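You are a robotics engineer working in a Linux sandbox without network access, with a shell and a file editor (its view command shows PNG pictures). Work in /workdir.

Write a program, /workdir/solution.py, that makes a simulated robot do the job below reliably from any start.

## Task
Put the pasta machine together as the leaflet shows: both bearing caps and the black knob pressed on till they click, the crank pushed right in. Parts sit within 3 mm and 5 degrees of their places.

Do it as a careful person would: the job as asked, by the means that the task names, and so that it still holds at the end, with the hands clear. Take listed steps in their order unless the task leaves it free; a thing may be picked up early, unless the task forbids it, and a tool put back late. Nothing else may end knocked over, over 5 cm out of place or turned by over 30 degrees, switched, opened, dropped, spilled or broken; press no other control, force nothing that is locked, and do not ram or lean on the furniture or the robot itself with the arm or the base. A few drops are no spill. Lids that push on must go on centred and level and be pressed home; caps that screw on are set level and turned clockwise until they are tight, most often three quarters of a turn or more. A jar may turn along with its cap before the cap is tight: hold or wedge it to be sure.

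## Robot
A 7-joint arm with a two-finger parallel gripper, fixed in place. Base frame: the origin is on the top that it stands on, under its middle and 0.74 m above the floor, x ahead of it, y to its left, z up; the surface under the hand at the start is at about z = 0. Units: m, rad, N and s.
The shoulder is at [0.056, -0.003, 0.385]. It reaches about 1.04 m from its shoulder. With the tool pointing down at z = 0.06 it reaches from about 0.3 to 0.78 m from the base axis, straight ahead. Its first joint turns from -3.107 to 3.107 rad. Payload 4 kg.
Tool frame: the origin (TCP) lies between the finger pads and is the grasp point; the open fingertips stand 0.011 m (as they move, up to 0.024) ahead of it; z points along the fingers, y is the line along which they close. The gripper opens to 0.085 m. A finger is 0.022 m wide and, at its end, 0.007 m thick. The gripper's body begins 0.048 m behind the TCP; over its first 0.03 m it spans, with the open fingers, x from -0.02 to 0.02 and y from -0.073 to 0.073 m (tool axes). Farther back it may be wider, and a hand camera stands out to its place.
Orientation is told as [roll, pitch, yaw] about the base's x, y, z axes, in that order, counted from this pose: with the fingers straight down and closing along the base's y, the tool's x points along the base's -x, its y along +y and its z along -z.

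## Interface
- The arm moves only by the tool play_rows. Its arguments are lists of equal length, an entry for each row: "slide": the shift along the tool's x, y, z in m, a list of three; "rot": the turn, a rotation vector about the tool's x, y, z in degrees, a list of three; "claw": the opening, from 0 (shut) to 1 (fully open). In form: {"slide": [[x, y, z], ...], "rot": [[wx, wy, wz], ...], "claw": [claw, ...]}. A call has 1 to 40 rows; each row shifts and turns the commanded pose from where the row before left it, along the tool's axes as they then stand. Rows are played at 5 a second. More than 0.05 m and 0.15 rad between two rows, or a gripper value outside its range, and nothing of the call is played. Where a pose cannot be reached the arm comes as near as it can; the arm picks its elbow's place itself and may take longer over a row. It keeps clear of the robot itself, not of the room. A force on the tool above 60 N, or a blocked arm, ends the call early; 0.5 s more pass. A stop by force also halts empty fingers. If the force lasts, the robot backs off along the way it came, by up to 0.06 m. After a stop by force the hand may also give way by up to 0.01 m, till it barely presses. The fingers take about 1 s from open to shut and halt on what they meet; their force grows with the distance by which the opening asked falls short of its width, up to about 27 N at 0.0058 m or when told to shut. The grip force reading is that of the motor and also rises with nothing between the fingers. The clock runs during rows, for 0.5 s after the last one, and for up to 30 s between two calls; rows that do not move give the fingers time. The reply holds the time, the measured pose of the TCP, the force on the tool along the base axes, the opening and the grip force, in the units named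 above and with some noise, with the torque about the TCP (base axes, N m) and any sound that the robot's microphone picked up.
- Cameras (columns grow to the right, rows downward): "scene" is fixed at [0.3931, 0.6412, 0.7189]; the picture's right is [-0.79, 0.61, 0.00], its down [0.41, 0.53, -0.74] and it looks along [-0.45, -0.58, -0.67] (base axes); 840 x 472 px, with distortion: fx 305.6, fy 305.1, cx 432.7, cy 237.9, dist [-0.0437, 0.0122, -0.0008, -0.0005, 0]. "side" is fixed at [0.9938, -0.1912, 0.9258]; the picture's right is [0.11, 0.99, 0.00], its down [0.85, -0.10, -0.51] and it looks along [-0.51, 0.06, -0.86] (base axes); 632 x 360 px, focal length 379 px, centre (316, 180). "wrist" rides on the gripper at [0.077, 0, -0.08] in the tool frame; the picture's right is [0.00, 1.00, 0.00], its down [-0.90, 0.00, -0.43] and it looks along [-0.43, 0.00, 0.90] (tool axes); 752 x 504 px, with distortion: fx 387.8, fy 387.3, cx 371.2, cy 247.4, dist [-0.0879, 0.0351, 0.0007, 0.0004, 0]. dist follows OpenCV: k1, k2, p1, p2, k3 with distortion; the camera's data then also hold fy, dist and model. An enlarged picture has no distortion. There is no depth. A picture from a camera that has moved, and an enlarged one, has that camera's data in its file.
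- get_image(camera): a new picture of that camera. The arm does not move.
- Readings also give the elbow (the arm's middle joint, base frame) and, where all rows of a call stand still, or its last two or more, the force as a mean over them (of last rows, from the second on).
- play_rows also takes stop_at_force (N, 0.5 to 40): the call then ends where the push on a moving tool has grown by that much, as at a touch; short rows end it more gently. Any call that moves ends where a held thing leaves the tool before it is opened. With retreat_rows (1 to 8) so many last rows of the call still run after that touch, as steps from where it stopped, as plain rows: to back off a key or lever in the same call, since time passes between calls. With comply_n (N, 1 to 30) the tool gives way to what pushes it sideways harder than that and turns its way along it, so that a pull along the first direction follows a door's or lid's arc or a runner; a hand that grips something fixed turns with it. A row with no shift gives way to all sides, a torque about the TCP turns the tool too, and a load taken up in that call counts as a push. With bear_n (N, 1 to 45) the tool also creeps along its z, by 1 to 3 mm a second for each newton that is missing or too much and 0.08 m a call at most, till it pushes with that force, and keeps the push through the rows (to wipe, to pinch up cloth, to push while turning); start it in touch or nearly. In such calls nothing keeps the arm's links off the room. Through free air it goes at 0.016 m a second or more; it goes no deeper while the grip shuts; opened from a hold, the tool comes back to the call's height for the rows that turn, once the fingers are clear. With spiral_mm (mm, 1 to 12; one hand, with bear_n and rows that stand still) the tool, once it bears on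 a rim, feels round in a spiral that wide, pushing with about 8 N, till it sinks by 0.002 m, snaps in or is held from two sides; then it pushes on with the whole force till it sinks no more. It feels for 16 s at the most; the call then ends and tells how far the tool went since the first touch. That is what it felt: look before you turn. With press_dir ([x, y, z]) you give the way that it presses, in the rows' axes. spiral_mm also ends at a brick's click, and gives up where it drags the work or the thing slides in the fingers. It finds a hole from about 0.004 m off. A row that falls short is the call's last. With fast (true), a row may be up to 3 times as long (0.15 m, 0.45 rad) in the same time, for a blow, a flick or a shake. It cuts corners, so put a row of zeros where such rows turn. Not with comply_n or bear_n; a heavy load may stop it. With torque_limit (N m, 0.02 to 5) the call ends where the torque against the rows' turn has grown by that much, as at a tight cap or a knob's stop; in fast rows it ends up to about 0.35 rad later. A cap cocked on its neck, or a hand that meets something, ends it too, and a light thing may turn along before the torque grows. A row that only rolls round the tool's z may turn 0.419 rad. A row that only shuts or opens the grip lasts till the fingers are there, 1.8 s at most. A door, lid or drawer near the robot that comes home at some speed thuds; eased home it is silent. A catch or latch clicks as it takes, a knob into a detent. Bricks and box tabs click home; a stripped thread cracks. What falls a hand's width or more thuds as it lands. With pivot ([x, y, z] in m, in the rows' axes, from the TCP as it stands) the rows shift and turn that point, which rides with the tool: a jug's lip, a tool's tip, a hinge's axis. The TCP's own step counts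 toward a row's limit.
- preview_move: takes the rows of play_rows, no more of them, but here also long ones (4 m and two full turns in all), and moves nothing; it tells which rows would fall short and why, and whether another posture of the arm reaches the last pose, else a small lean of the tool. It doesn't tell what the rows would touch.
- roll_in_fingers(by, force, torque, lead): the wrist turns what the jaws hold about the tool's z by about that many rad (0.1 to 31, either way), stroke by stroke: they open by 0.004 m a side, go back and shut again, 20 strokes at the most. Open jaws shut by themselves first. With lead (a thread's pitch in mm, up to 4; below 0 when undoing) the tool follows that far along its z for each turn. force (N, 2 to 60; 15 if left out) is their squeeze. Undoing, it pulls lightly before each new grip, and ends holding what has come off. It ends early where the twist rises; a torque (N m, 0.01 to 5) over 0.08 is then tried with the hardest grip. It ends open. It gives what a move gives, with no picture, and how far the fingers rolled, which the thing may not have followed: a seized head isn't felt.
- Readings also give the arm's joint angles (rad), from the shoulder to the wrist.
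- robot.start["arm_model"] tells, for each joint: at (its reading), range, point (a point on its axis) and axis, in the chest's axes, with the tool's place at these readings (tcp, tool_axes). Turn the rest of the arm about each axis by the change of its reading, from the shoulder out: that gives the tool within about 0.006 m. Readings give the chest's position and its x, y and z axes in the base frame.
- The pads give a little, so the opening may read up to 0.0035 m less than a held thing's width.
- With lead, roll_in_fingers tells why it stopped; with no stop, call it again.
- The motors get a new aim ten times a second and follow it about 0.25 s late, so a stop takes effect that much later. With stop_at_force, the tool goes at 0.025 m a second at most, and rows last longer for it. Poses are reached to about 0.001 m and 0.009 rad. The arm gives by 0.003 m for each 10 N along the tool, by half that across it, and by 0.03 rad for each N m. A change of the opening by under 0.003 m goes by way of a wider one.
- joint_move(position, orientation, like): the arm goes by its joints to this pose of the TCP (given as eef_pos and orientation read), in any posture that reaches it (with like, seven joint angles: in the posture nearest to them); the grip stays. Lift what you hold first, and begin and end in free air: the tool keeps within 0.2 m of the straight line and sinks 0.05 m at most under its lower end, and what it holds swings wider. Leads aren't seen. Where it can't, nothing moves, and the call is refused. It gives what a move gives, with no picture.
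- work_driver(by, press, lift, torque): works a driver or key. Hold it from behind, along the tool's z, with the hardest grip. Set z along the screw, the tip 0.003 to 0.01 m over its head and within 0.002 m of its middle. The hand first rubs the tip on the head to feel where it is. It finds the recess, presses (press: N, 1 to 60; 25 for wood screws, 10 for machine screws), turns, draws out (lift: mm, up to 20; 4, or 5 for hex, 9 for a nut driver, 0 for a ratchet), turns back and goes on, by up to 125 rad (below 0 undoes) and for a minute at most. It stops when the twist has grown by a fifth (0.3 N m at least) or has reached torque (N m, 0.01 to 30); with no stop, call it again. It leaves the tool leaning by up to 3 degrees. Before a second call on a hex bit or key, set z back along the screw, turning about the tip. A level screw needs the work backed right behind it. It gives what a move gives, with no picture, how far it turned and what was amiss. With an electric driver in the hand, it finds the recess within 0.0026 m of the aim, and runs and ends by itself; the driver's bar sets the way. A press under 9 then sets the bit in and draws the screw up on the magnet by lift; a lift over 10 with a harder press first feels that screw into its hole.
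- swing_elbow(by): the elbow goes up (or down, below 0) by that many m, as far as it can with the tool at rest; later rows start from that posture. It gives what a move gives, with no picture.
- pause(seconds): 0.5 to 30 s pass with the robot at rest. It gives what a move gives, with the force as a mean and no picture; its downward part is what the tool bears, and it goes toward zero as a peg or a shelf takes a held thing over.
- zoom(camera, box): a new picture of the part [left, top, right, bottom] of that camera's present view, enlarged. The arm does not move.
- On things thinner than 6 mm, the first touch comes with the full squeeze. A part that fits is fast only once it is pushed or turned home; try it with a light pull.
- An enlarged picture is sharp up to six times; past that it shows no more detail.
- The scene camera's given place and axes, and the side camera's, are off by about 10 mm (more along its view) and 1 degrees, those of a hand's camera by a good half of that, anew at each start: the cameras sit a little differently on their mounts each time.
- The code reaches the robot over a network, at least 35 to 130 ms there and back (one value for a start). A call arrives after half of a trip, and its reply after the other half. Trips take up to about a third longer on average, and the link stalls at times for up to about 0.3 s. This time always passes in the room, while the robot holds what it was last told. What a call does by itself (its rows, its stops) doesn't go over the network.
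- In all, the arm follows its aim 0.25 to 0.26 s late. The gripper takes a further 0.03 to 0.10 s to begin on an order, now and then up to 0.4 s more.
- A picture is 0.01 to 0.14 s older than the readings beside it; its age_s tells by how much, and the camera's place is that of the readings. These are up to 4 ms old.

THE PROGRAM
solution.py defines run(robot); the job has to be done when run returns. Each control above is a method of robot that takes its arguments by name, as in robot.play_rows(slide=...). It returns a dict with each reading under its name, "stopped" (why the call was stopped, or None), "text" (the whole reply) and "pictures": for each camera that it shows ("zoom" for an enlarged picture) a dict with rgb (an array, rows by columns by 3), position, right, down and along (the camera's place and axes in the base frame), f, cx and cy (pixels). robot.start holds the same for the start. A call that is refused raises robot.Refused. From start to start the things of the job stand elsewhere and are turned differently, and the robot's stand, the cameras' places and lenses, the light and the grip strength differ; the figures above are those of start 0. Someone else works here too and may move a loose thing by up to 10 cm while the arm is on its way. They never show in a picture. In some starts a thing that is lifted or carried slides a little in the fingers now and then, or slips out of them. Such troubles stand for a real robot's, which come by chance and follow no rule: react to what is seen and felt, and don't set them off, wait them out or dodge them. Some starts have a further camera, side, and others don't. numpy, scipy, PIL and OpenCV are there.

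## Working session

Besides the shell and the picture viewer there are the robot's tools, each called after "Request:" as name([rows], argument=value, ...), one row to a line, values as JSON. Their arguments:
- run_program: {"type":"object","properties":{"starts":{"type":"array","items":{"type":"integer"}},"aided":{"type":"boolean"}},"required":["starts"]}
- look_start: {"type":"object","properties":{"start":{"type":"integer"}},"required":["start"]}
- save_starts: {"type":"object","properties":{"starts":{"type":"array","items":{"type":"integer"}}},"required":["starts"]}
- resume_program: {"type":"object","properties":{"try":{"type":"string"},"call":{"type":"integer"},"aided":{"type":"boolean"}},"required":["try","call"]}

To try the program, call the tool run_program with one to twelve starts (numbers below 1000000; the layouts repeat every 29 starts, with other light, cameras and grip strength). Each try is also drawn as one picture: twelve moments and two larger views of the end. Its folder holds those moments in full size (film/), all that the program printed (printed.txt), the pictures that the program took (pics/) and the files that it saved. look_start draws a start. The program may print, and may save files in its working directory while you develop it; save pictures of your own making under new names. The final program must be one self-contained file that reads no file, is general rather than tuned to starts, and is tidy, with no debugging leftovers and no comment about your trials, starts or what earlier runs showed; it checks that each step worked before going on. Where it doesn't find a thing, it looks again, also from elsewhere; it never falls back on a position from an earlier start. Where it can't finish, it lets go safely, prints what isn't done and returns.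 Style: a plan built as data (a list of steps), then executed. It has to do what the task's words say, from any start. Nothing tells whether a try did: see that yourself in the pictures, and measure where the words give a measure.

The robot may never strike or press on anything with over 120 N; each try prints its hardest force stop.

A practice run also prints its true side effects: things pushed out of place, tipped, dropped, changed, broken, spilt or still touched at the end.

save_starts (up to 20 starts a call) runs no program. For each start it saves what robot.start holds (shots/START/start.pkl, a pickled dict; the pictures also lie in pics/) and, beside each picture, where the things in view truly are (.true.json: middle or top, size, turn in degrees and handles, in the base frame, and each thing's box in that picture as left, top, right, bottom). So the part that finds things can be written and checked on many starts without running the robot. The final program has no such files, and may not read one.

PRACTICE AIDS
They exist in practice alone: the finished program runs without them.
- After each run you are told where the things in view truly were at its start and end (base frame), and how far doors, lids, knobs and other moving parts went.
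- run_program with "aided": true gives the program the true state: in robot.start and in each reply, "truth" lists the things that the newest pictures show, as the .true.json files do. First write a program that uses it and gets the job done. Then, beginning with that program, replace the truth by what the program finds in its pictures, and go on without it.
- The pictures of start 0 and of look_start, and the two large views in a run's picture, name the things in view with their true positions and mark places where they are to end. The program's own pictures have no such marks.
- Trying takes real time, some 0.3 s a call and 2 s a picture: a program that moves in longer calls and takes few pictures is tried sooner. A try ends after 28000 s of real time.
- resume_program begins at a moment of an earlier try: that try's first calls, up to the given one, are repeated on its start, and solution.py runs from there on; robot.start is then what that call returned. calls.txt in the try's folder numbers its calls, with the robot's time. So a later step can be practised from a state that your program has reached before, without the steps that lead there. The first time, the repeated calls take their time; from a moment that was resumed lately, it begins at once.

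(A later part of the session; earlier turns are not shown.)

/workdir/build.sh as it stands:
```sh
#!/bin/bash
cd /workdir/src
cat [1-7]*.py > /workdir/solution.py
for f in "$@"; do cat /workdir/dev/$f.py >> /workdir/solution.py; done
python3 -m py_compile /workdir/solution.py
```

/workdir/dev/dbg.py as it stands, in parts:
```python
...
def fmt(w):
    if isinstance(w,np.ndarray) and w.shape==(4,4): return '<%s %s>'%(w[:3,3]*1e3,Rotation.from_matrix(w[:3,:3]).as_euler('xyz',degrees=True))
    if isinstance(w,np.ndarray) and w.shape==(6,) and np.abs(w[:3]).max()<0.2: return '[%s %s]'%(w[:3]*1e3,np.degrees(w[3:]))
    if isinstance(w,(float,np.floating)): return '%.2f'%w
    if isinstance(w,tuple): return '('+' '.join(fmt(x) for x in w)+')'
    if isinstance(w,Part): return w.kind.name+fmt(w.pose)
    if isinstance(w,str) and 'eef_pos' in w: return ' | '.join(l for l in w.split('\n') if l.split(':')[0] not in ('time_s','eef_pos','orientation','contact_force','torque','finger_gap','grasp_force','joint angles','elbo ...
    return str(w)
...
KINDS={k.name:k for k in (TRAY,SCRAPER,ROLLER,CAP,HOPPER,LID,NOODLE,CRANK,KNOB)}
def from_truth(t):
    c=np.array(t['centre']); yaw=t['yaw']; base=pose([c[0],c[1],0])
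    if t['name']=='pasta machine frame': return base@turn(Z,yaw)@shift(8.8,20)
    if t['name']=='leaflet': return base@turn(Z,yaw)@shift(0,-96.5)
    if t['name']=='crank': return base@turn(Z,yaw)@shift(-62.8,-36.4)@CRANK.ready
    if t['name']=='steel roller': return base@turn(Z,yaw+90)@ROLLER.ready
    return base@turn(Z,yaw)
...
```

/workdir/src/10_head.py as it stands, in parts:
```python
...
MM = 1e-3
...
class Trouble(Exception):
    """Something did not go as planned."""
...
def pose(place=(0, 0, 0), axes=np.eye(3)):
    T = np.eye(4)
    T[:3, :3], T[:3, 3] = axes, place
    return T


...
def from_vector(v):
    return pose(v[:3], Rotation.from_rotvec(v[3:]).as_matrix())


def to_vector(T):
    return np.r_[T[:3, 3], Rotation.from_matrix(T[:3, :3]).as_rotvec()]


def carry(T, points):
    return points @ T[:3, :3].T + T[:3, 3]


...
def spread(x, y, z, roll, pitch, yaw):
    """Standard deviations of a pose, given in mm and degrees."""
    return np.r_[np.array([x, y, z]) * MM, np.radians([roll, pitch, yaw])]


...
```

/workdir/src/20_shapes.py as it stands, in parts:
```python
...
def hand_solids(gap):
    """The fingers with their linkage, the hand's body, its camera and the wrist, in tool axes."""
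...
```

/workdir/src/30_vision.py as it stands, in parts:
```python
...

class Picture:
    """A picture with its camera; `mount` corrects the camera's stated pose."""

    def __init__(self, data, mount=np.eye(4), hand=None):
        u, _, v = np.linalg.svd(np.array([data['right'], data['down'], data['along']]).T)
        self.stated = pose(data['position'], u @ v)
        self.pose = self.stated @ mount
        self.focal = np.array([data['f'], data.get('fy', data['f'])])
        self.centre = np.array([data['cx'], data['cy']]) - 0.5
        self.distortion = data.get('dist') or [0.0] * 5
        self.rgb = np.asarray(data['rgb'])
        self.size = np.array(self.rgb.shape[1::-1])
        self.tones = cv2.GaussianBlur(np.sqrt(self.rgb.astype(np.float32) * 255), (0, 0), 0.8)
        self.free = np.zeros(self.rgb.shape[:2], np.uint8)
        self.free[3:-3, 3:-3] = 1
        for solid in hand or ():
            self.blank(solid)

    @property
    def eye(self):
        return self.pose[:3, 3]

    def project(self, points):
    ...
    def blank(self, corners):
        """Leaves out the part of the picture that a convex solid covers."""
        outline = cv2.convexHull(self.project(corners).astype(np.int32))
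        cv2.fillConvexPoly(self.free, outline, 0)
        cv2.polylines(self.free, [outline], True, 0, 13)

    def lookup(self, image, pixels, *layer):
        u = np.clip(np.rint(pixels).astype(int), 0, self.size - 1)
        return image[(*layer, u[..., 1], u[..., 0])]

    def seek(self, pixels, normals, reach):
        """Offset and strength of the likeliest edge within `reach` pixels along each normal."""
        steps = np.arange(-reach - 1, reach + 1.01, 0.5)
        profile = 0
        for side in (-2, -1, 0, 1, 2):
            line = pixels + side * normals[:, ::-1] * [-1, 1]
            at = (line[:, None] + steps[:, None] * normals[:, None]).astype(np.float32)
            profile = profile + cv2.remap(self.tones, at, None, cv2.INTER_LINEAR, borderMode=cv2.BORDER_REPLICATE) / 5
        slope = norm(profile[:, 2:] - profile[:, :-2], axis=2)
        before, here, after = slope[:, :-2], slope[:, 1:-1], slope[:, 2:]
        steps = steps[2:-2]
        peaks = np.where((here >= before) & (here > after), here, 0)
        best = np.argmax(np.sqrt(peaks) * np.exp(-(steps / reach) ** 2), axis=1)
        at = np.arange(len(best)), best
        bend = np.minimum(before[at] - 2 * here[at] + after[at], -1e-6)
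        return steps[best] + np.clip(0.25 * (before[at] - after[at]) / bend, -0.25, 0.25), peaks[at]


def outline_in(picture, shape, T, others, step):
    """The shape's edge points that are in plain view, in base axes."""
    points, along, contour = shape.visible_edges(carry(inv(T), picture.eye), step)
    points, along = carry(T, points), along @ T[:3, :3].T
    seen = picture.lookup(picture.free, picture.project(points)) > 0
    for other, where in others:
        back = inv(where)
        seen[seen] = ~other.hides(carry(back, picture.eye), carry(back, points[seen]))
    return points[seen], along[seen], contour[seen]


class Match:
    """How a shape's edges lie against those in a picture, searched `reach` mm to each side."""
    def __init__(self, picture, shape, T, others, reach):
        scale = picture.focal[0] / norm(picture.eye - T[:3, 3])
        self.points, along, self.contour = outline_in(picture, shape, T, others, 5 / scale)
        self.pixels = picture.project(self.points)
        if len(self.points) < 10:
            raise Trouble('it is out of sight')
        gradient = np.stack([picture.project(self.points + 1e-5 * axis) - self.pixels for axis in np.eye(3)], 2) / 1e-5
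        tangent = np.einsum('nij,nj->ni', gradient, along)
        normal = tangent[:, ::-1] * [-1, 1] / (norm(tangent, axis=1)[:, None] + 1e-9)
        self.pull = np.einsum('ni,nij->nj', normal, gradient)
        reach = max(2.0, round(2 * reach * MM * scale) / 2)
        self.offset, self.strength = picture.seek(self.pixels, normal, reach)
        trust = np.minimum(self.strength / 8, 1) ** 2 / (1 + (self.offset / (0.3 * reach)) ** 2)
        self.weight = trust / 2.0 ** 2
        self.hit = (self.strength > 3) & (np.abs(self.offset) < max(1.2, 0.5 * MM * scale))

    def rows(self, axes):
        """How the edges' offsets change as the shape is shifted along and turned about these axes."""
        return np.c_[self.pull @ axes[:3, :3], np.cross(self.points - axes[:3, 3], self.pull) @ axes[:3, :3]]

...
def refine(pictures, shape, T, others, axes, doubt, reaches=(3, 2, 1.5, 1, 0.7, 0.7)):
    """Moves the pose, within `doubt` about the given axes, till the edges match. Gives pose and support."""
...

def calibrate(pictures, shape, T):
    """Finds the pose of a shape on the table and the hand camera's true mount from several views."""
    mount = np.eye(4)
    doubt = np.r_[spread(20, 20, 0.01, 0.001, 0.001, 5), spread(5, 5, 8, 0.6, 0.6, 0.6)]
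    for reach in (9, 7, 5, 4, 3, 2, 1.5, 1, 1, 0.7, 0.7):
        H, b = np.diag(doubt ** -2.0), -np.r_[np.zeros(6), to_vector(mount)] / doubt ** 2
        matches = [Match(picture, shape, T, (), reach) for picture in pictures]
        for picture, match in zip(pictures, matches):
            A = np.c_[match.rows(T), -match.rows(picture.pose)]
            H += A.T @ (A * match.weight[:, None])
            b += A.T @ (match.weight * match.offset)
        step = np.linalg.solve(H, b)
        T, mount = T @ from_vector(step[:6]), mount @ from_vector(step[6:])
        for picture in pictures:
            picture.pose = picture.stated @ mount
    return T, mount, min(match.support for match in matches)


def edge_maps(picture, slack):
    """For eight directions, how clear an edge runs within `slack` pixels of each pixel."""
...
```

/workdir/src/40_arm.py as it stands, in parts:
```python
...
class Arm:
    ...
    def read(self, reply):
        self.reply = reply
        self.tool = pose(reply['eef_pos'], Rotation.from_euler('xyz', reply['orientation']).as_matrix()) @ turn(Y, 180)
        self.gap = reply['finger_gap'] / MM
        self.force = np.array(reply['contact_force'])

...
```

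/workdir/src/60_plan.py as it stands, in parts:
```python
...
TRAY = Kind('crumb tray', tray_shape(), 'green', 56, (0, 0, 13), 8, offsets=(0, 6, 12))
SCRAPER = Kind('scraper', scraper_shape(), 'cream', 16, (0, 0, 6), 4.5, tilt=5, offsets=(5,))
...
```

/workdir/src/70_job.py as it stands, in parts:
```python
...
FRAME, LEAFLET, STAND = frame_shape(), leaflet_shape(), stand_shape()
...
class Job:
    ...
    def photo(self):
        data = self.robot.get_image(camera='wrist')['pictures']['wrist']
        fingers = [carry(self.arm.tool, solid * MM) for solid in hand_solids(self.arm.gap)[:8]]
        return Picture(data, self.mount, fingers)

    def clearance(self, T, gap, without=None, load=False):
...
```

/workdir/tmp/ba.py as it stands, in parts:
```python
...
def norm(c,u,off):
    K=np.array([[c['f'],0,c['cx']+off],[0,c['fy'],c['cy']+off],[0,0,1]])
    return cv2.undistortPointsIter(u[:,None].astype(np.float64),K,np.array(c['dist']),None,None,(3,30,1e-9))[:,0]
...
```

Request:
run_program(starts=[0], aided=true)

```text
start 0: the program crashed; ended at 6 s after 3 calls; force stops 0; side effects: none; picture: runs/008_start0/film.png
truly, at the start (base frame, m): crumb tray middle [0.391, 0.101, 0.01], turned 142.0 degrees; scraper middle [0.745, -0.231, 0.012], turned 124.0 degrees; steel roller middle [0.66, -0.338, 0.02], turned 40.0 degrees; scraper middle [0.703, -0.27, 0.012], turned 138.0 degrees; steel roller middle [0.615, -0.376, 0.02], turned 40.0 degrees; hopper middle [0.582, -0.459, 0.023], turned 129.0 degrees; hopper lid middle [0.325, 0.04, 0.017], turned 143.0 degrees; noodle attachment middle [0.223, 0.017, 0.026], turned 130.0 degrees; crank middle [0.187, -0.269, 0.009], turned 138.0 degrees; bearing cap middle [0.545, -0.098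, 0.021], turned -151.0 degrees; bearing cap middle [0.571, -0.031, 0.021], turned -151.0 degrees; gap knob middle [0.623, -0.089, 0.01], turned -47.0 degrees; leaflet middle [0.394, -0.508, 0.133], turned 132.0 degrees; pasta machine frame middle [0.455, -0.172, 0.058], turned 135.0 degrees
truly, at the end (base frame, m): crumb tray middle [0.391, 0.101, 0.01], turned 142.0 degrees; scraper middle [0.745, -0.231, 0.012], turned 124.0 degrees; steel roller middle [0.66, -0.338, 0.02], turned 40.0 degrees; scraper middle [0.703, -0.27, 0.012], turned 138.0 degrees; steel roller middle [0.615, -0.376, 0.02], turned 40.0 degrees; hopper middle [0.582, -0.459, 0.023], turned 129.0 degrees; hopper lid middle [0.325, 0.04, 0.017], turned 143.0 degrees; noodle attachment middle [0.223, 0.017, 0.026], turned 130.0 degrees; crank middle [0.187, -0.269, 0.009], turned 138.0 degrees; bearing cap middle [0.545, -0.098, 0.021], turned -151.0 degrees; bearing cap middle [0.571, -0.031, 0.021], turned -151.0 degrees; gap knob middle [0.623, -0.089, 0.01], turned -47.0 degrees; pasta machine frame middle [0.455, -0.172, 0.058], turned 135.0 degrees; leaflet middle [0.394, -0.508, 0.133], turned 132.0 degrees; roller rest middle [0.638, -0.357, 0.007], turned 130.0 degrees
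Traceback (most recent call last):
  File "solution.py", line 890, in run
    job.measure_frame()
    ~~~~~~~~~~~~~~~~~^^
  File "solution.py", line 714, in measure_frame
    pictures.append(self.photo())
                    ~~~~~~~~~~^^
  File "solution.py", line 662, in photo
    return Picture(data, self.mount, fingers)
  File "solution.py", line 286, in __init__
    self.distortion = data.get('dist') or [0.0] * 5
                      ^^^^^^^^^^^^^^^^^^^^^^^^^^^^^
ValueError: The truth value of an array with more than one element is ambiguous. Use a.any() or a.all()
```

```bash
cd /workdir; sed -i "s/data.get('dist') or \[0.0\] \* 5/data.get('dist', np.zeros(5))/" src/30_vision.py; ./build.sh dbg t1; wc -l src/*
```

```text
   70 src/10_head.py
  203 src/20_shapes.py
  168 src/30_vision.py
  117 src/40_arm.py
   56 src/60_plan.py
  208 src/70_job.py
  822 total
```

Request:
run_program(starts=[0], aided=true)

```text
start 0: the program ran to its end; ended at 154 s after 110 calls; force stops 0; side effects: none; picture: runs/009_start0/film.png
truly, at the start (base frame, m): crumb tray middle [0.391, 0.101, 0.01], turned 142.0 degrees; scraper middle [0.745, -0.231, 0.012], turned 124.0 degrees; steel roller middle [0.66, -0.338, 0.02], turned 40.0 degrees; scraper middle [0.703, -0.27, 0.012], turned 138.0 degrees; steel roller middle [0.615, -0.376, 0.02], turned 40.0 degrees; hopper middle [0.582, -0.459, 0.023], turned 129.0 degrees; hopper lid middle [0.325, 0.04, 0.017], turned 143.0 degrees; noodle attachment middle [0.223, 0.017, 0.026], turned 130.0 degrees; crank middle [0.187, -0.269, 0.009], turned 138.0 degrees; bearing cap middle [0.545, -0.098, 0.021], turned -151.0 degrees; bearing cap middle [0.571, -0.031, 0.021], turned -151.0 degrees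; gap knob middle [0.623, -0.089, 0.01], turned -47.0 degrees; leaflet middle [0.394, -0.508, 0.133], turned 132.0 degrees; pasta machine frame middle [0.455, -0.172, 0.058], turned 135.0 degrees
truly, at the end (base frame, m): crumb tray middle [0.436, -0.181, 0.02], turned 135.0 degrees; scraper middle [0.743, -0.233, 0.012], turned 119.0 degrees; steel roller middle [0.66, -0.338, 0.02], turned 40.0 degrees; scraper middle [0.429, -0.192, 0.127], turned 135.0 degrees; steel roller middle [0.615, -0.376, 0.02], turned 40.0 degrees; hopper middle [0.582, -0.459, 0.023], turned 129.0 degrees; hopper lid middle [0.325, 0.04, 0.017], turned 143.0 degrees; noodle attachment middle [0.223, 0.017, 0.026], turned 130.0 degrees; crank middle [0.187, -0.269, 0.009], turned 138.0 degrees; bearing cap middle [0.545, -0.098, 0.021], turned -151.0 degrees; bearing cap middle [0.571, -0.031, 0.021], turned -151.0 degrees; gap knob middle [0.623, -0.089, 0.01], turned -47.0 degrees; roller rest middle [0.638, -0.357, 0.007], turned 130.0 degrees; pasta machine frame middle [0.455, -0.172, 0.058], turned 135.0 degrees; leaflet middle [0.394, -0.508, 0.133], turned 132.0 degrees
TROUBLE the arm was stopped: stopped in row 7: the held thing left the tool; the commanded pose is now the measured one
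```

```bash
cd /workdir; cat $(ls -d runs/* | tail -1)/log.txt | cut -c1-260
```

```text
   1 1s travel 0.00 18
   3 5s travel 0.00 13
   6 10s travel 0.00 13
   9 15s travel 0.00 13
  12 21s frame <[ 435.27 -180.23    0.  ] [ -0.   -0.  134.4]> [[ 4.35 -0.59 -7.03] [ 0.41 -0.26  0.02]] 0.50
  12 21s === state 0
  12 21s STEP crumb tray between the rails
  12 21s grip (8.78 -2.07) [0.18 0.91 2.07 0.45 0.3  0.4 ] [-0.49  0.95  1.77  0.1   0.58  0.22]
  13 22s travel 0.00 24
  15 28s look crumb tray<[390.33 102.04  -0.73] [ -0.11   0.3  141.58]> 0.51 #1
  19 32s look crumb tray<[389.74 102.09  -2.35] [ -0.35   0.58 141.28]> 0.57 #2
  23 38s closed 56.10 26.60 [-0.9 -0.3  0.7] [[ 0.14  0.68 -0.  ] [ 0.15  0.02 -0.06]]
  25 39s held crumb tray<[386.8  102.76  25.66] [ -0.66  -0.37 141.22]> 0.73 #3 [[-1.3   0.71  2.22] [ 0.32 -0.94  0.02]] 56.10 [ 0.4  0.3 -1.5]
  25 39s travel 0.18 13
  27 44s held crumb tray<[ 432.97 -181.18  139.77] [ -0.04   0.2  134.31]> 0.77 #4 [[-0.19  0.28 -0.31] [0.09 0.22 0.18]] 56.10 [-0.4  0.3 -1.4]
  30 47s held crumb tray<[ 435.06 -179.62  119.52] [  0.08   0.26 134.24]> 0.73 #5 [[ 0.05 -0.28  0.34] [-0.12 -0.    0.09]] 56.10 [-0.7 -0.3 -0.7]
  30 47s local [[-0.21  0.72 -1.15] [0.04 0.01 0.11]] 0.57
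  35 51s settled [[  0.34   1.16 108.43] [ 0.14  0.14 -0.21]]
  36 57s down [[ 2.24  0.38 14.84] [-0.08  0.03  0.04]] [-0.7  1.  -0.2] joints allow a turn about the tool's z of: [3.665, -4.363] | stopped in row 31: the force on the tool changed by as much as was asked; the commanded pose now lies on the row's line, as fa
  38 60s held crumb tray<[ 435.38 -181.16  119.29] [  0.63   0.19 134.34]> 0.30 #6 [[ 0.5  -0.18  0.37] [-0.6   0.04  0.1 ]] 56.10 [ 0.5  0.4 -0.4]
  38 60s local [[-0.26  0.75 -0.94] [ 0.04 -0.    0.1 ]] 0.48
  42 64s settled [[  0.24   0.34 108.9 ] [ 0.01  0.07 -0.05]]
  43 71s down [[ 2.03 -1.17  9.34] [-0.38 -0.51  0.28]] [-0.3  0.4  0.2] joints allow a turn about the tool's z of: [3.665, -4.363] | stopped in row 32: the force on the tool changed by as much as was asked; the commanded pose now lies on the row's line, as fa
  46 75s held crumb tray<[ 436.45 -179.84  117.94] [  0.61   0.49 134.37]> 0.33 #7 [[ 0.54 -0.    0.88] [-0.63  0.31 -0.15]] 56.10 [ 0.1 -0.8  0.5]
  46 75s local [[-0.33  0.77 -1.03] [ 0.03 -0.    0.11]] 0.51
  51 79s settled [[  0.21   0.   108.67] [ 0.16 -0.02  0.01]]
  52 85s down [[-0.69  1.27 21.27] [0.16 0.03 0.12]] [-1.5  0.3 -1.4] joints allow a turn about the tool's z of: [3.665, -4.363] | stopped in row 29: the force on the tool changed by as much as was asked; the commanded pose now lies on the row's line, as far a
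  53 86s open 64.70 [ 0.4  0.3 -0.3] mean force: [-0.25, 0.35, 0.13] | joints allow a turn about the tool's z of: [3.665, -4.363]
  56 89s seated crumb tray<[ 434.69 -180.34    9.62] [  0.74   1.66 134.56]> 0.91 #8 [[0.32 0.5  0.22] [0.73 1.66 0.15]]
  56 89s === state 1
  56 89s STEP rear scraper into its slots
  56 89s grip (0.77 4.50) [-0.39  1.3   0.81 -0.04  0.95  0.37] [-0.46  0.74  2.06 -0.11  0.26  0.44]
  57 90s travel 0.18 12
  59 94s look scraper<[ 701.56 -268.47   -0.62] [ -0.01   0.11 137.39]> 0.77 #9
  63 99s look scraper<[ 700.44 -268.4    -1.89] [ -0.06   0.3  137.38]> 0.64 #10
  68 105s closed 15.90 26.70 [0.  0.2 4.3] [[-0.97 -0.55 -0.69] [-0.07  0.08  0.09]]
  70 106s held scraper<[ 699.99 -268.51   26.02] [ -0.56   0.4  136.98]> 0.63 #11 [[-0.23  0.45  1.17] [0.46 0.1  0.44]] 15.90 [-0.5 -0.8 -0.2]
  70 106s travel 0.18 14
  72 112s held scraper<[ 425.7  -189.84  140.11] [ -0.32   0.51 134.42]> 0.64 #12 [[-0.15 -0.33  0.24] [0.26 0.91 0.09]] 15.90 [-0.5 -0.1  0.5]
  74 113s held scraper<[ 425.75 -190.8   118.4 ] [ -0.25   0.27 134.4 ]> 0.64 #13 [[0.27 0.11 0.04] [-0.01  0.16  0.01]] 15.90 [-0.4  0.7 -0.8]
  74 113s local [[-0.59 -0.08 -2.68] [-0.   -0.    0.06]] 0.51
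  77 115s settled [[ 0.27 -0.03 52.13] [ 0.27 -0.07 -0.04]]
  78 118s down [[ 0.13 -0.25 46.7 ] [0.09 0.5  0.09]] [ 0.7 -0.2  1.3] joints allow a turn about the tool's z of: [3.84, -4.538] | stopped in row 8: the force on the tool changed by as much as was asked; the commanded pose now lies on the row's line, as far al
  80 118s held scraper<[ 425.48 -190.56  118.55] [ -0.05   0.29 134.35]> 0.59 #14 [[ 0.05 -0.01 -0.1 ] [0.19 0.71 0.11]] 15.90 [ 0.6  0.3 -0.6]
  80 118s local [[-0.59  0.37 -1.82] [-0.01  0.    0.07]] 0.47
  81 119s settled [[ 0.08 -0.13 51.67] [ 0.07 -0.22 -0.06]]
  82 122s down [[-0.82  0.36 45.66] [0.07 0.01 0.05]] [-0.7  0.1 -0.8] joints allow a turn about the tool's z of: [3.84, -4.538] | stopped in row 8: the force on the tool changed by as much as was asked; the commanded pose now lies on the row's line, as far al
  85 123s held scraper<[ 426.34 -189.66  119.75] [ -0.23   2.93 134.07]> 0.63 #15 [[-0.12 -0.05 -0.8 ] [ 0.34  2.81 -0.07]] 15.90 [ 0.6  0.8 -0.7]
  85 123s local [[-0.06  0.17 -1.95] [-0.02  0.02  0.03]] 0.44
  90 127s settled [[-0.71 -0.47 51.42] [0.13 0.13 0.18]]
  91 129s down [[-1.08 -0.55 47.72] [-0.27  0.01 -0.22]] [ 0.2  0.2 -0.5] joints allow a turn about the tool's z of: [3.84, -4.363] | stopped in row 8: the force on the tool changed by as much as was asked; the commanded pose now lies on the row's line, as far
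  92 130s open 21.80 [ 0.7 -0.5  0.5] mean force: [-0.21, 0.08, 0.05] | joints allow a turn about the tool's z of: [3.84, -4.363]
  95 134s seated scraper<[ 424.04 -190.28   66.98] [  2.14   0.34 134.22]> 0.45 #16 [[0.68 1.56 1.58] [ 2.14  0.34 -0.19]]
  95 134s === state 2
  95 134s STEP front scraper into its slots
  95 134s grip (2.70 2.20) [-0.3   1.4   0.57 -0.06  1.1   0.7 ] [-0.4   0.75  2.03 -0.12  0.29  0.51]
  96 135s travel 0.00 15
  99 140s look scraper<[ 743.56 -229.06   -0.45] [ -0.02   0.07 123.87]> 0.65 #17
 103 145s look scraper<[ 743.28 -228.99   -1.61] [ -0.06   0.39 123.81]> 0.68 #18
 107 150s closed 15.80 27.10 [-0.6  0.5  0. ] [[-0.31 -0.21 -0.86] [-0.03  0.23 -0.35]]
 109 152s held scraper<[ 742.49 -229.03   26.75] [ -0.19   0.96 123.69]> 0.66 #19 [[-0.36  0.36  1.11] [0.11 0.57 0.13]] 15.80 [-0.1 -0.1 -0.9]
 109 152s travel 0.15 15
 110 154s TROUBLE the arm was stopped: stopped in row 7: the held thing left the tool; the commanded pose is now the measured one
```

```bash
cd /workdir; cat > tmp/sh.py <<'E'
import sys,glob,cv2,numpy as np
d=sorted(glob.glob('/workdir/runs/%s*'%sys.argv[1]))[-1]
ims=[cv2.imread('%s/o%03d.jpg'%(d,int(a))) for a in sys.argv[2:]]
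ims=[cv2.resize(i,(752,504)) for i in ims]
while len(ims)%2: ims.append(ims[0]*0)
cv2.imwrite('/workdir/tmp/a.png',np.vstack([np.hstack(ims[i:i+2]) for i in range(0,len(ims),2)]))
E
python3 tmp/sh.py 009 1 2 5 8 10 13; grep -m1 "  36 " runs/009_start0/log.txt; grep -m1 "  78 " runs/009_start0/log.txt
```

```text
  36 57s down [[ 2.24  0.38 14.84] [-0.08  0.03  0.04]] [-0.7  1.  -0.2] joints allow a turn about the tool's z of: [3.665, -4.363] | stopped in row 31: the force on the tool changed by as much as was asked; the commanded pose now lies on the row's line, as far along as the tool got
  78 118s down [[ 0.13 -0.25 46.7 ] [0.09 0.5  0.09]] [ 0.7 -0.2  1.3] joints allow a turn about the tool's z of: [3.84, -4.538] | stopped in row 8: the force on the tool changed by as much as was asked; the commanded pose now lies on the row's line, as far along as the tool got
```

View /workdir/tmp/a.png

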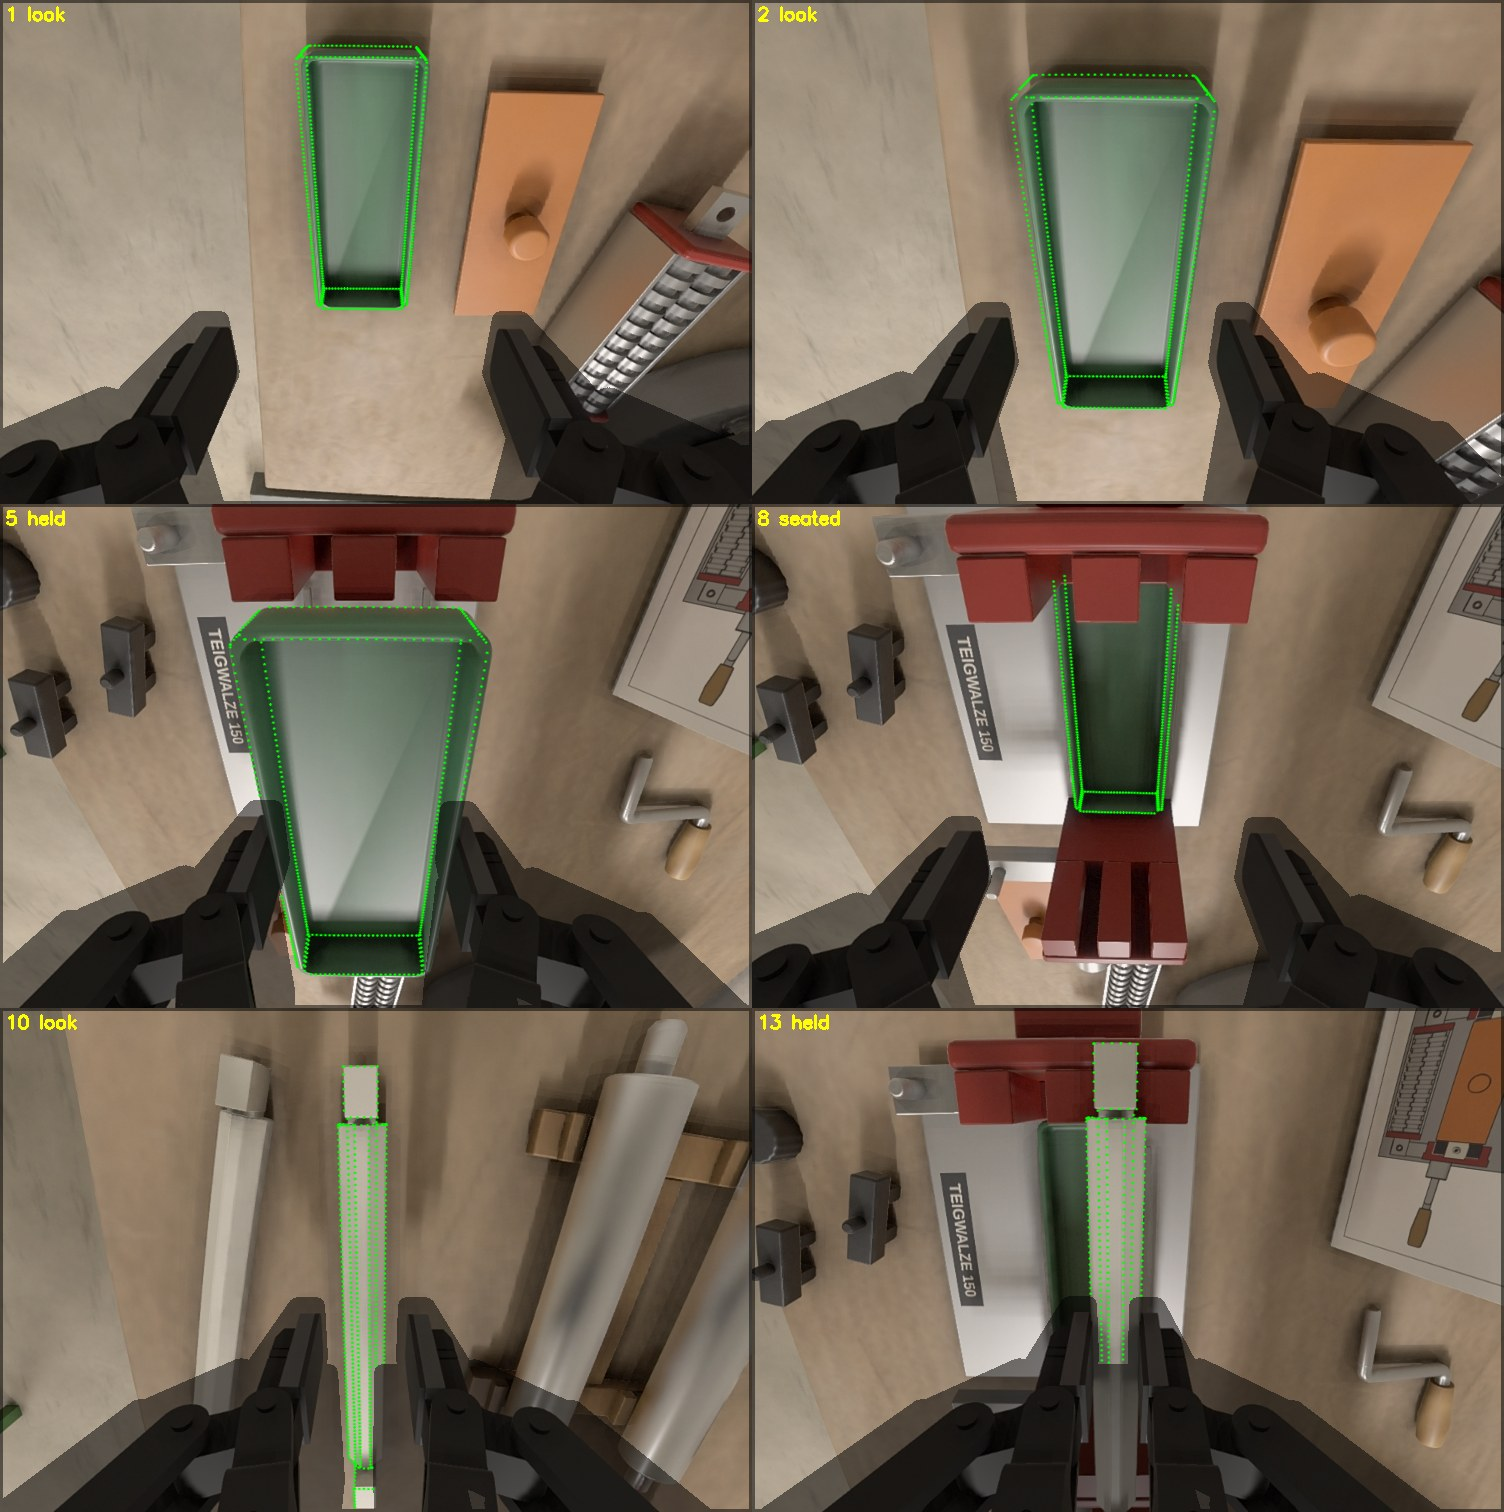

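```bash
cd /workdir; cat > tmp/off.py <<'E'
import sys,glob,pickle,os; sys.path.insert(0,'/workdir'); os.chdir('/workdir/tmp')
exec(''.join(open(f).read() for f in sorted(glob.glob('/workdir/src/[1-7]*.py')))+open('/workdir/dev/dbg.py').read())
def load(run):
    d=sorted(glob.glob('/workdir/runs/%s*'%run))[-1]; return pickle.load(open(d+'/pics.pkl','rb'))
def pic(e,mount=None):
    d=dict(e['data']); d['rgb']=cv2.imdecode(d['rgb'],1)
    return Picture(d,e['mount'] if mount is None else mount,[carry(e['tool'],s*MM) for s in hand_solids(e['gap'])[:8]])
def draw(p,things,others=(),text=''):
    im=(255*(p.rgb[:,:,::-1]/255.)**0.7).astype(np.uint8).copy()
    for shape,T in things:
        pts,_,_=outline_in(p,shape,T,others,0.002)
        for q in p.project(pts): cv2.circle(im,tuple((q*16).astype(int)),11,(0,255,0),-1,cv2.LINE_AA,4)
    cv2.putText(im,text,(5,20),0,0.6,(0,255,255),2); return im
def sheet(ims,name='a',cols=2,size=(752,504)):
    ims=[cv2.resize(i,size,interpolation=cv2.INTER_AREA) for i in ims]
    while len(ims)%cols: ims.append(ims[0]*0)
    cv2.imwrite('/workdir/tmp/%s.png'%name,np.vstack([np.hstack(ims[i:i+cols]) for i in range(0,len(ims),cols)]))
E
cat > tmp/c1.py <<'E'
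from off import *
L=load('009'); F=from_truth(dict(name='pasta machine frame',centre=[0.455,-0.1725],yaw=135))
P=[pic(e,np.eye(4)) for e in L[:4]]
for e,p in zip(L,P): print(fmt(inv(e['tool'])@p.stated))
T,m,s=calibrate(P,FRAME,F); print(fmt(T),fmt(to_vector(m)),s)
for p in P:
    T2,s=refine([p],FRAME,T,(),T,spread(3,3,3,1,1,1)); print(fmt(to_vector(inv(T)@T2)),s)
sheet([draw(p,[(FRAME,T)]) for p in P])
E
cd tmp; python3 c1.py
```

```text
<[ 76.38  -0.47 -79.92] [-25.45  -0.09  89.94]>
<[ 76.9   -0.91 -79.92] [-25.33  -0.04  89.96]>
<[ 77.4   -0.31 -79.58] [-25.46   0.11  89.91]>
<[ 77.63   0.35 -79.88] [-25.55   0.12  89.92]>
<[ 435.22 -180.49    0.  ] [ -0.    -0.   134.16]> [[ 2.41  0.21 -6.69] [0.54 0.07 0.19]] 0.5
[[ 0.16 -0.44 -0.41] [-0.56  0.33 -0.4 ]] 0.5220477197221383
[[ 2.72 -0.51 -2.73] [ 0.17 -0.47  0.28]] 0.7808219178082193
[[ 1.28  0.49 -2.9 ] [ 0.01 -0.07  0.26]] 0.8933410762679055
[[-0.7   1.52 -2.21] [-0.15 -0.19  0.19]] 0.7168764988009593
```

View /workdir/tmp/a.png

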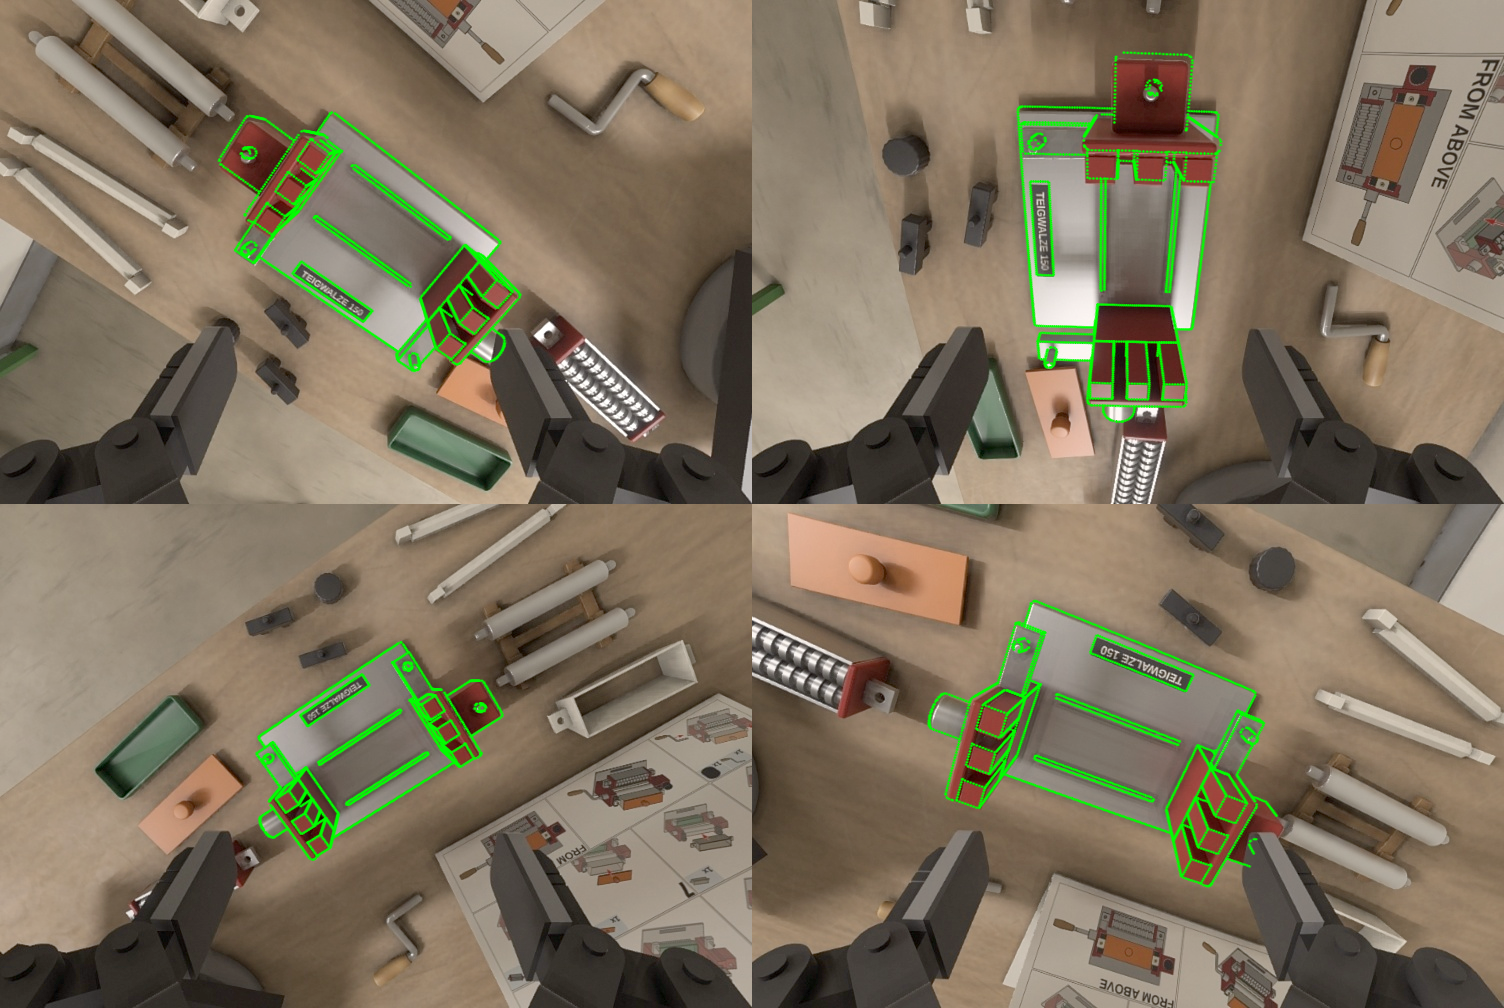

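```bash
cd /workdir; python3 - <<'E'
import re
s=open('src/30_vision.py').read()
a=s.index('def calibrate('); 
s=s[:a]+'''def score_poses(picture, slack, outline, changes):
    """How well the outline lies on edges, give or take `slack` pixels, after each change of pose."""
    points, along, contour = outline
    ends = np.vstack([points, points + along * MM]) @ changes[:, :3, :3].transpose(0, 2, 1) + changes[:, None, :3, 3]
    pixels, ahead = np.split(picture.project(ends), 2, axis=1)
    du, dv = np.moveaxis(ahead - pixels, -1, 0)
    direction = np.rint(np.arctan2(du, -dv) * 8 / np.pi).astype(int) % 8
    weight = np.where(contour, 1, 0.4) * np.maximum(picture.lookup(picture.free, pixels), 0.5)
    return (picture.lookup(picture.edge_maps(slack), pixels, direction) * weight).sum(1) / weight.sum(1)


def search(picture, shape, T, others, axes, doubt, slacks=(7, 4, 2, 1)):
    """Tries many poses within `doubt` about the given axes, ever closer to the best ones."""
    random, best = np.random.default_rng(0), np.zeros((1, 6))
    for level, slack in enumerate(slacks):
        outline = outline_in(picture, shape, axes @ from_vector(best[0]) @ inv(axes) @ T, others, 2 * MM)
        few = np.linspace(0, len(outline[0]) - 1, 130).astype(int)
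        trials = random.normal(size=(1500, 6)) * doubt * 0.45 ** level
        trials[:len(best)] = 0
        trials += np.resize(best, trials.shape)
        scores = score_poses(picture, slack, [a[few] for a in outline], axes @ from_vector(trials) @ inv(axes))
        best = trials[np.argsort(0.002 * np.sum((trials / doubt) ** 2, 1) - scores)[:20]]
    return axes @ from_vector(best[0]) @ inv(axes) @ T


def calibrate(pictures, shape, T):
    """Finds the pose of a shape on the table and the hand camera's true mount from several views."""
    poses = []
    for picture in pictures:
        doubt = spread(7, 7, 7, 0.5, 0.5, 1.2)
        rough = search(picture, shape, T, (), T, doubt)
        poses.append(refine([picture], shape, rough, (), T, doubt)[0])
    mount = np.eye(4)
    doubt = np.r_[spread(20, 20, 0.5, 0.03, 0.03, 5), spread(5, 5, 8, 0.6, 0.6, 0.6)]
    for reach in (1, 2, 1.5, 1.5, 1, 1, 0.7, 0.7):
        state = np.r_[to_vector(T) * [0, 0, 1, 0, 0, 0], to_vector(mount)]
        H, b = np.diag(doubt ** -2.0), -state / doubt ** 2
        matches = [Match(picture, shape, own, (), reach) for picture, own in zip(pictures, poses)]
        for picture, own, match in zip(pictures, poses, matches):
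            A = np.c_[match.rows(T), -match.rows(picture.pose)]
            H += A.T @ (A * match.weight[:, None])
            b += A.T @ (match.weight * (match.offset + A[:, :6] @ to_vector(inv(T) @ own)))
        step = np.linalg.solve(H, b)
        T, mount = T @ from_vector(step[:6]), mount @ from_vector(step[6:])
        poses = [T] * len(pictures)
        for picture in pictures:
            picture.pose = picture.stated @ mount
    return T, mount, min(match.support for match in matches)

'''
s=s.replace('''    def seek(self, pixels''','''    def edge_maps(self, slack):
        """For eight directions, how clear an edge runs within `slack` pixels of each pixel."""
        if not self.maps:
            tones = cv2.GaussianBlur(self.tones, (0, 0), 0.7)
            dx, dy = cv2.Sobel(tones, -1, 1, 0) / 4, cv2.Sobel(tones, -1, 0, 1) / 4
            xx, xy, yy = (dx * dx).sum(2), (dx * dy).sum(2), (dy * dy).sum(2)
            strength = np.sqrt(xx + yy)
            strength = np.maximum(strength - 0.7 * cv2.blur(strength, (9, 9)) - 1, 0)
            clear, heading = strength / (strength + 5) * self.free, 0.5 * np.arctan2(2 * xy, xx - yy)
            self.maps[0] = np.array([clear * np.exp(-6 * np.sin(heading - k * np.pi / 8) ** 2) for k in range(8)])
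        if slack not in self.maps:
            disc = cv2.getStructuringElement(cv2.MORPH_ELLIPSE, (2 * slack + 1,) * 2)
            self.maps[slack] = np.array([cv2.blur(cv2.dilate(layer, disc), (slack | 1,) * 2) for layer in self.maps[0]])
        return self.maps[slack]

    def seek(self, pixels''')
s=s.replace('''        self.free[3:-3, 3:-3] = 1
''','''        self.free[3:-3, 3:-3] = 1
        self.maps = {}
''')
s=s.replace('''    return points[seen], along[seen], contour[seen]''','''    if seen.sum() < 10:
        raise Trouble('it is out of sight')
    return points[seen], along[seen], contour[seen]''').replace('''        if len(self.points) < 10:
            raise Trouble('it is out of sight')
''','')
s=s.replace('''    """A picture with its camera; `mount` corrects the camera's stated pose."""

    def __init__(self, data, mount=np.eye(4), hand=None):
        u, _, v = np.linalg.svd(np.array([data['right'], data['down'], data['along']]).T)
        self.stated = pose(data['position'], u @ v)
''','''    """A picture with its camera. For the hand's camera, `mount` corrects the stated pose."""

    def __init__(self, data, tool=None, gap=85, mount=np.eye(4)):
        u, _, v = np.linalg.svd(np.array([data['right'], data['down'], data['along']]).T)
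        self.stated = pose(data['position'] if tool is None else carry(tool, CAMERA_AT), u @ v)
''').replace('''        for solid in hand or ():
            self.blank(solid)
''','''        for solid in hand_solids(gap)[:8] if tool is not None else ():
            self.blank(carry(tool, solid * MM))
''').replace('''class Picture:''','''CAMERA_AT = np.array([77, 0, -80]) * MM


class Picture:''')
open('src/30_vision.py','w').write(s)
s=open('src/10_head.py').read()
s=s.replace('''    return pose(v[:3], Rotation.from_rotvec(v[3:]).as_matrix())
''','''    """The pose with this shift and rotation vector, or a stack of such poses."""
    T = np.zeros((*v.shape[:-1], 4, 4))
    T[..., :3, :3], T[..., :3, 3], T[..., 3, 3] = Rotation.from_rotvec(v[..., 3:]).as_matrix(), v[..., :3], 1
    return T
''')
open('src/10_head.py','w').write(s)
s=open('src/70_job.py').read()
s=s.replace('''        data = self.robot.get_image(camera='wrist')['pictures']['wrist']
        fingers = [carry(self.arm.tool, solid * MM) for solid in hand_solids(self.arm.gap)[:8]]
        return Picture(data, self.mount, fingers)
''','''        self.arm.read(self.robot.get_image(camera='wrist'))
        return Picture(self.arm.reply['pictures']['wrist'], self.arm.tool, self.arm.gap, self.mount)
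''')
open('src/70_job.py','w').write(s)
s=open('tmp/off.py').read()
s=s.replace("return Picture(d,e['mount'] if mount is None else mount,[carry(e['tool'],s*MM) for s in hand_solids(e['gap'])[:8]])","return Picture(d,e['tool'],e['gap'],e['mount'] if mount is None else mount)")
open('tmp/off.py','w').write(s)
E
cat > tmp/c1.py <<'E'
from off import *
L=load('009'); F=from_truth(dict(name='pasta machine frame',centre=[0.455,-0.1725],yaw=135))
P=[pic(e,np.eye(4)) for e in L[:4]]
t=time.time();T,m,s=calibrate(P,FRAME,F); print(fmt(T),fmt(to_vector(m)),s,time.time()-t)
for p in P:
    T2,s=refine([p],FRAME,T,(),T,spread(3,3,3,1,1,1)); print(fmt(to_vector(inv(T)@T2)),s)
for i in (8,11,16,19):
    p=pic(L[i],m); o=[(KINDS[L[i]['held']].shape,L[i]['tool']@L[i]['in_hand'])] if L[i]['held'] else []
    T2,s=refine([p],FRAME,T,o,T,spread(3,3,3,.1,.1,.2)); print(i,fmt(to_vector(inv(T)@T2)),s)
for i,k in ((4,TRAY),(5,TRAY),(12,SCRAPER),(13,SCRAPER),(20,SCRAPER),(21,SCRAPER)):
    p=pic(L[i],m); T0=min((from_truth(t) for t in L[i]['truth'] if t['name']==k.name),key=lambda T:norm(T[:2,3]-L[i]['tool'][:2,3]))
    T2,s=refine([p],k.shape,T0,(),T0,spread(3,3,3,1,1,2)); print(i,fmt(to_vector(inv(T0)@T2)),s)
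sheet([draw(p,[(FRAME,T)]) for p in P[:2]])
E
cd tmp; python3 c1.py
```

```text
<[ 435.26 -181.06    0.1 ] [ -0.02  -0.06 134.32]> [[ 3.29 -2.42 -7.61] [ 0.18 -0.13  0.11]] 0.4960972680876613 1.4449079036712646
[[ 0.65 -2.1  -1.5 ] [-0.14  0.16  0.06]] 0.7767747858017136
[[ 2.57 -0.46 -2.44] [-0.01 -0.23  0.14]] 0.9173134328358208
[[ 1.77  0.44 -1.82] [0.22 0.03 0.17]] 0.8865700483091786
[[ 0.32  1.66 -1.67] [ 0.35 -0.11  0.09]] 0.8013523666416228
8 [[ 0.88  0.19 -1.86] [0.02 0.02 0.11]] 0.6454282167976831
11 [[ 1.24  0.04 -0.78] [ 0.1  -0.19  0.12]] 0.7028913260219343
16 [[ 0.55 -0.74 -3.64] [-0.04  0.01  0.06]] 0.6622266901231466
19 [[ 1.77 -0.25 -2.08] [-0.02 -0.07  0.14]] 0.772539166420337
4 [[ 0.01 -0.31 -1.94] [-1.19  0.59 -0.63]] 0.6408668730650154
5 [[ 0.44 -0.25 -2.23] [-1.35  0.4  -0.72]] 0.6467889908256881
12 [[ 1.16  0.05 -1.56] [ 0.01  0.07 -0.65]] 0.7742762916819348
13 [[ 1.45  0.4  -2.47] [-0.25  0.11 -0.67]] 0.6464056107539451
20 [[ 1.07  0.21 -2.  ] [-0.06  0.2  -0.19]] 0.6597867217062263
21 [[ 1.25  0.44 -1.57] [-0.12  0.41 -0.24]] 0.6821766561514196
```

```bash
cd /workdir; cat > tmp/c2.py <<'E'
from off import *
L=load('009'); F=from_truth(dict(name='pasta machine frame',centre=[0.455,-0.1725],yaw=135))
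P=[pic(e,np.eye(4)) for e in L[:4]]
ims=[]
for p in P:
    doubt = spread(7, 7, 7, 0.5, 0.5, 1.2)
    r=search(p,FRAME,F,(),F,doubt); T2,s=refine([p],FRAME,r,(),F,doubt); T3,s3=refine([p],FRAME,T2,(),F,doubt*3)
    print(fmt(to_vector(inv(F)@r)),fmt(to_vector(inv(F)@T2)),s,fmt(to_vector(inv(F)@T3)),s3, fmt(to_vector(inv(p.pose)@F@inv(T3)@p.pose)))
    im=draw(p,[(FRAME,T3)]); u=p.project(F[:3,3]+[0,0,0.06]).astype(int); ims.append(im[max(0,u[1]-200):u[1]+150,u[0]-220:u[0]+220])
sheet(ims,size=(880,700))
E
cd tmp; python3 c2.py
```

```text
[[-0.77 -3.21 -3.92] [-0.17 -0.   -0.25]] [[-0.88 -3.94 -4.14] [-0.6   0.13 -0.18]] 0.4690319620737115 [[-1.61 -4.81 -3.04] [-1.41  0.63 -0.38]] 0.5355133079847908 [[-5.3   3.17 -3.01] [ 0.76  1.39 -0.02]]
[[ 3.24 -1.06 -2.  ] [-0.26  0.13 -0.12]] [[ 5.09 -2.06 -3.85] [-0.05 -0.22 -0.71]] 0.5488510007412898 [[ 8.01 -2.86 -7.65] [ 0.03 -0.98 -0.41]] 0.7945578231292517 [[ 2.06  2.29 -9.97] [ 0.98  0.17 -0.38]]
[[ 1.69  1.07 -6.85] [-0.69  0.01 -0.3 ]] [[ 3.15  2.87 -6.77] [ 0.14  0.11 -0.46]] 0.694795254496747 [[ 4.01  3.63 -7.44] [ 0.58  0.56 -0.32]] 0.7378203873997261 [[ 7.38 -2.28 -8.3 ] [ 0.18 -0.72 -0.46]]
[[-1.67  4.04 -2.34] [ 0.16  0.11 -0.34]] [[-1.66  4.08 -2.49] [-0.26  0.01 -0.35]] 0.5450669019261873 [[-1.46  4.35 -3.6 ] [-0.51  0.01 -0.43]] 0.5374554102259216 [[ 0.41 -6.16 -4.99] [-0.47 -0.03 -0.47]]
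```

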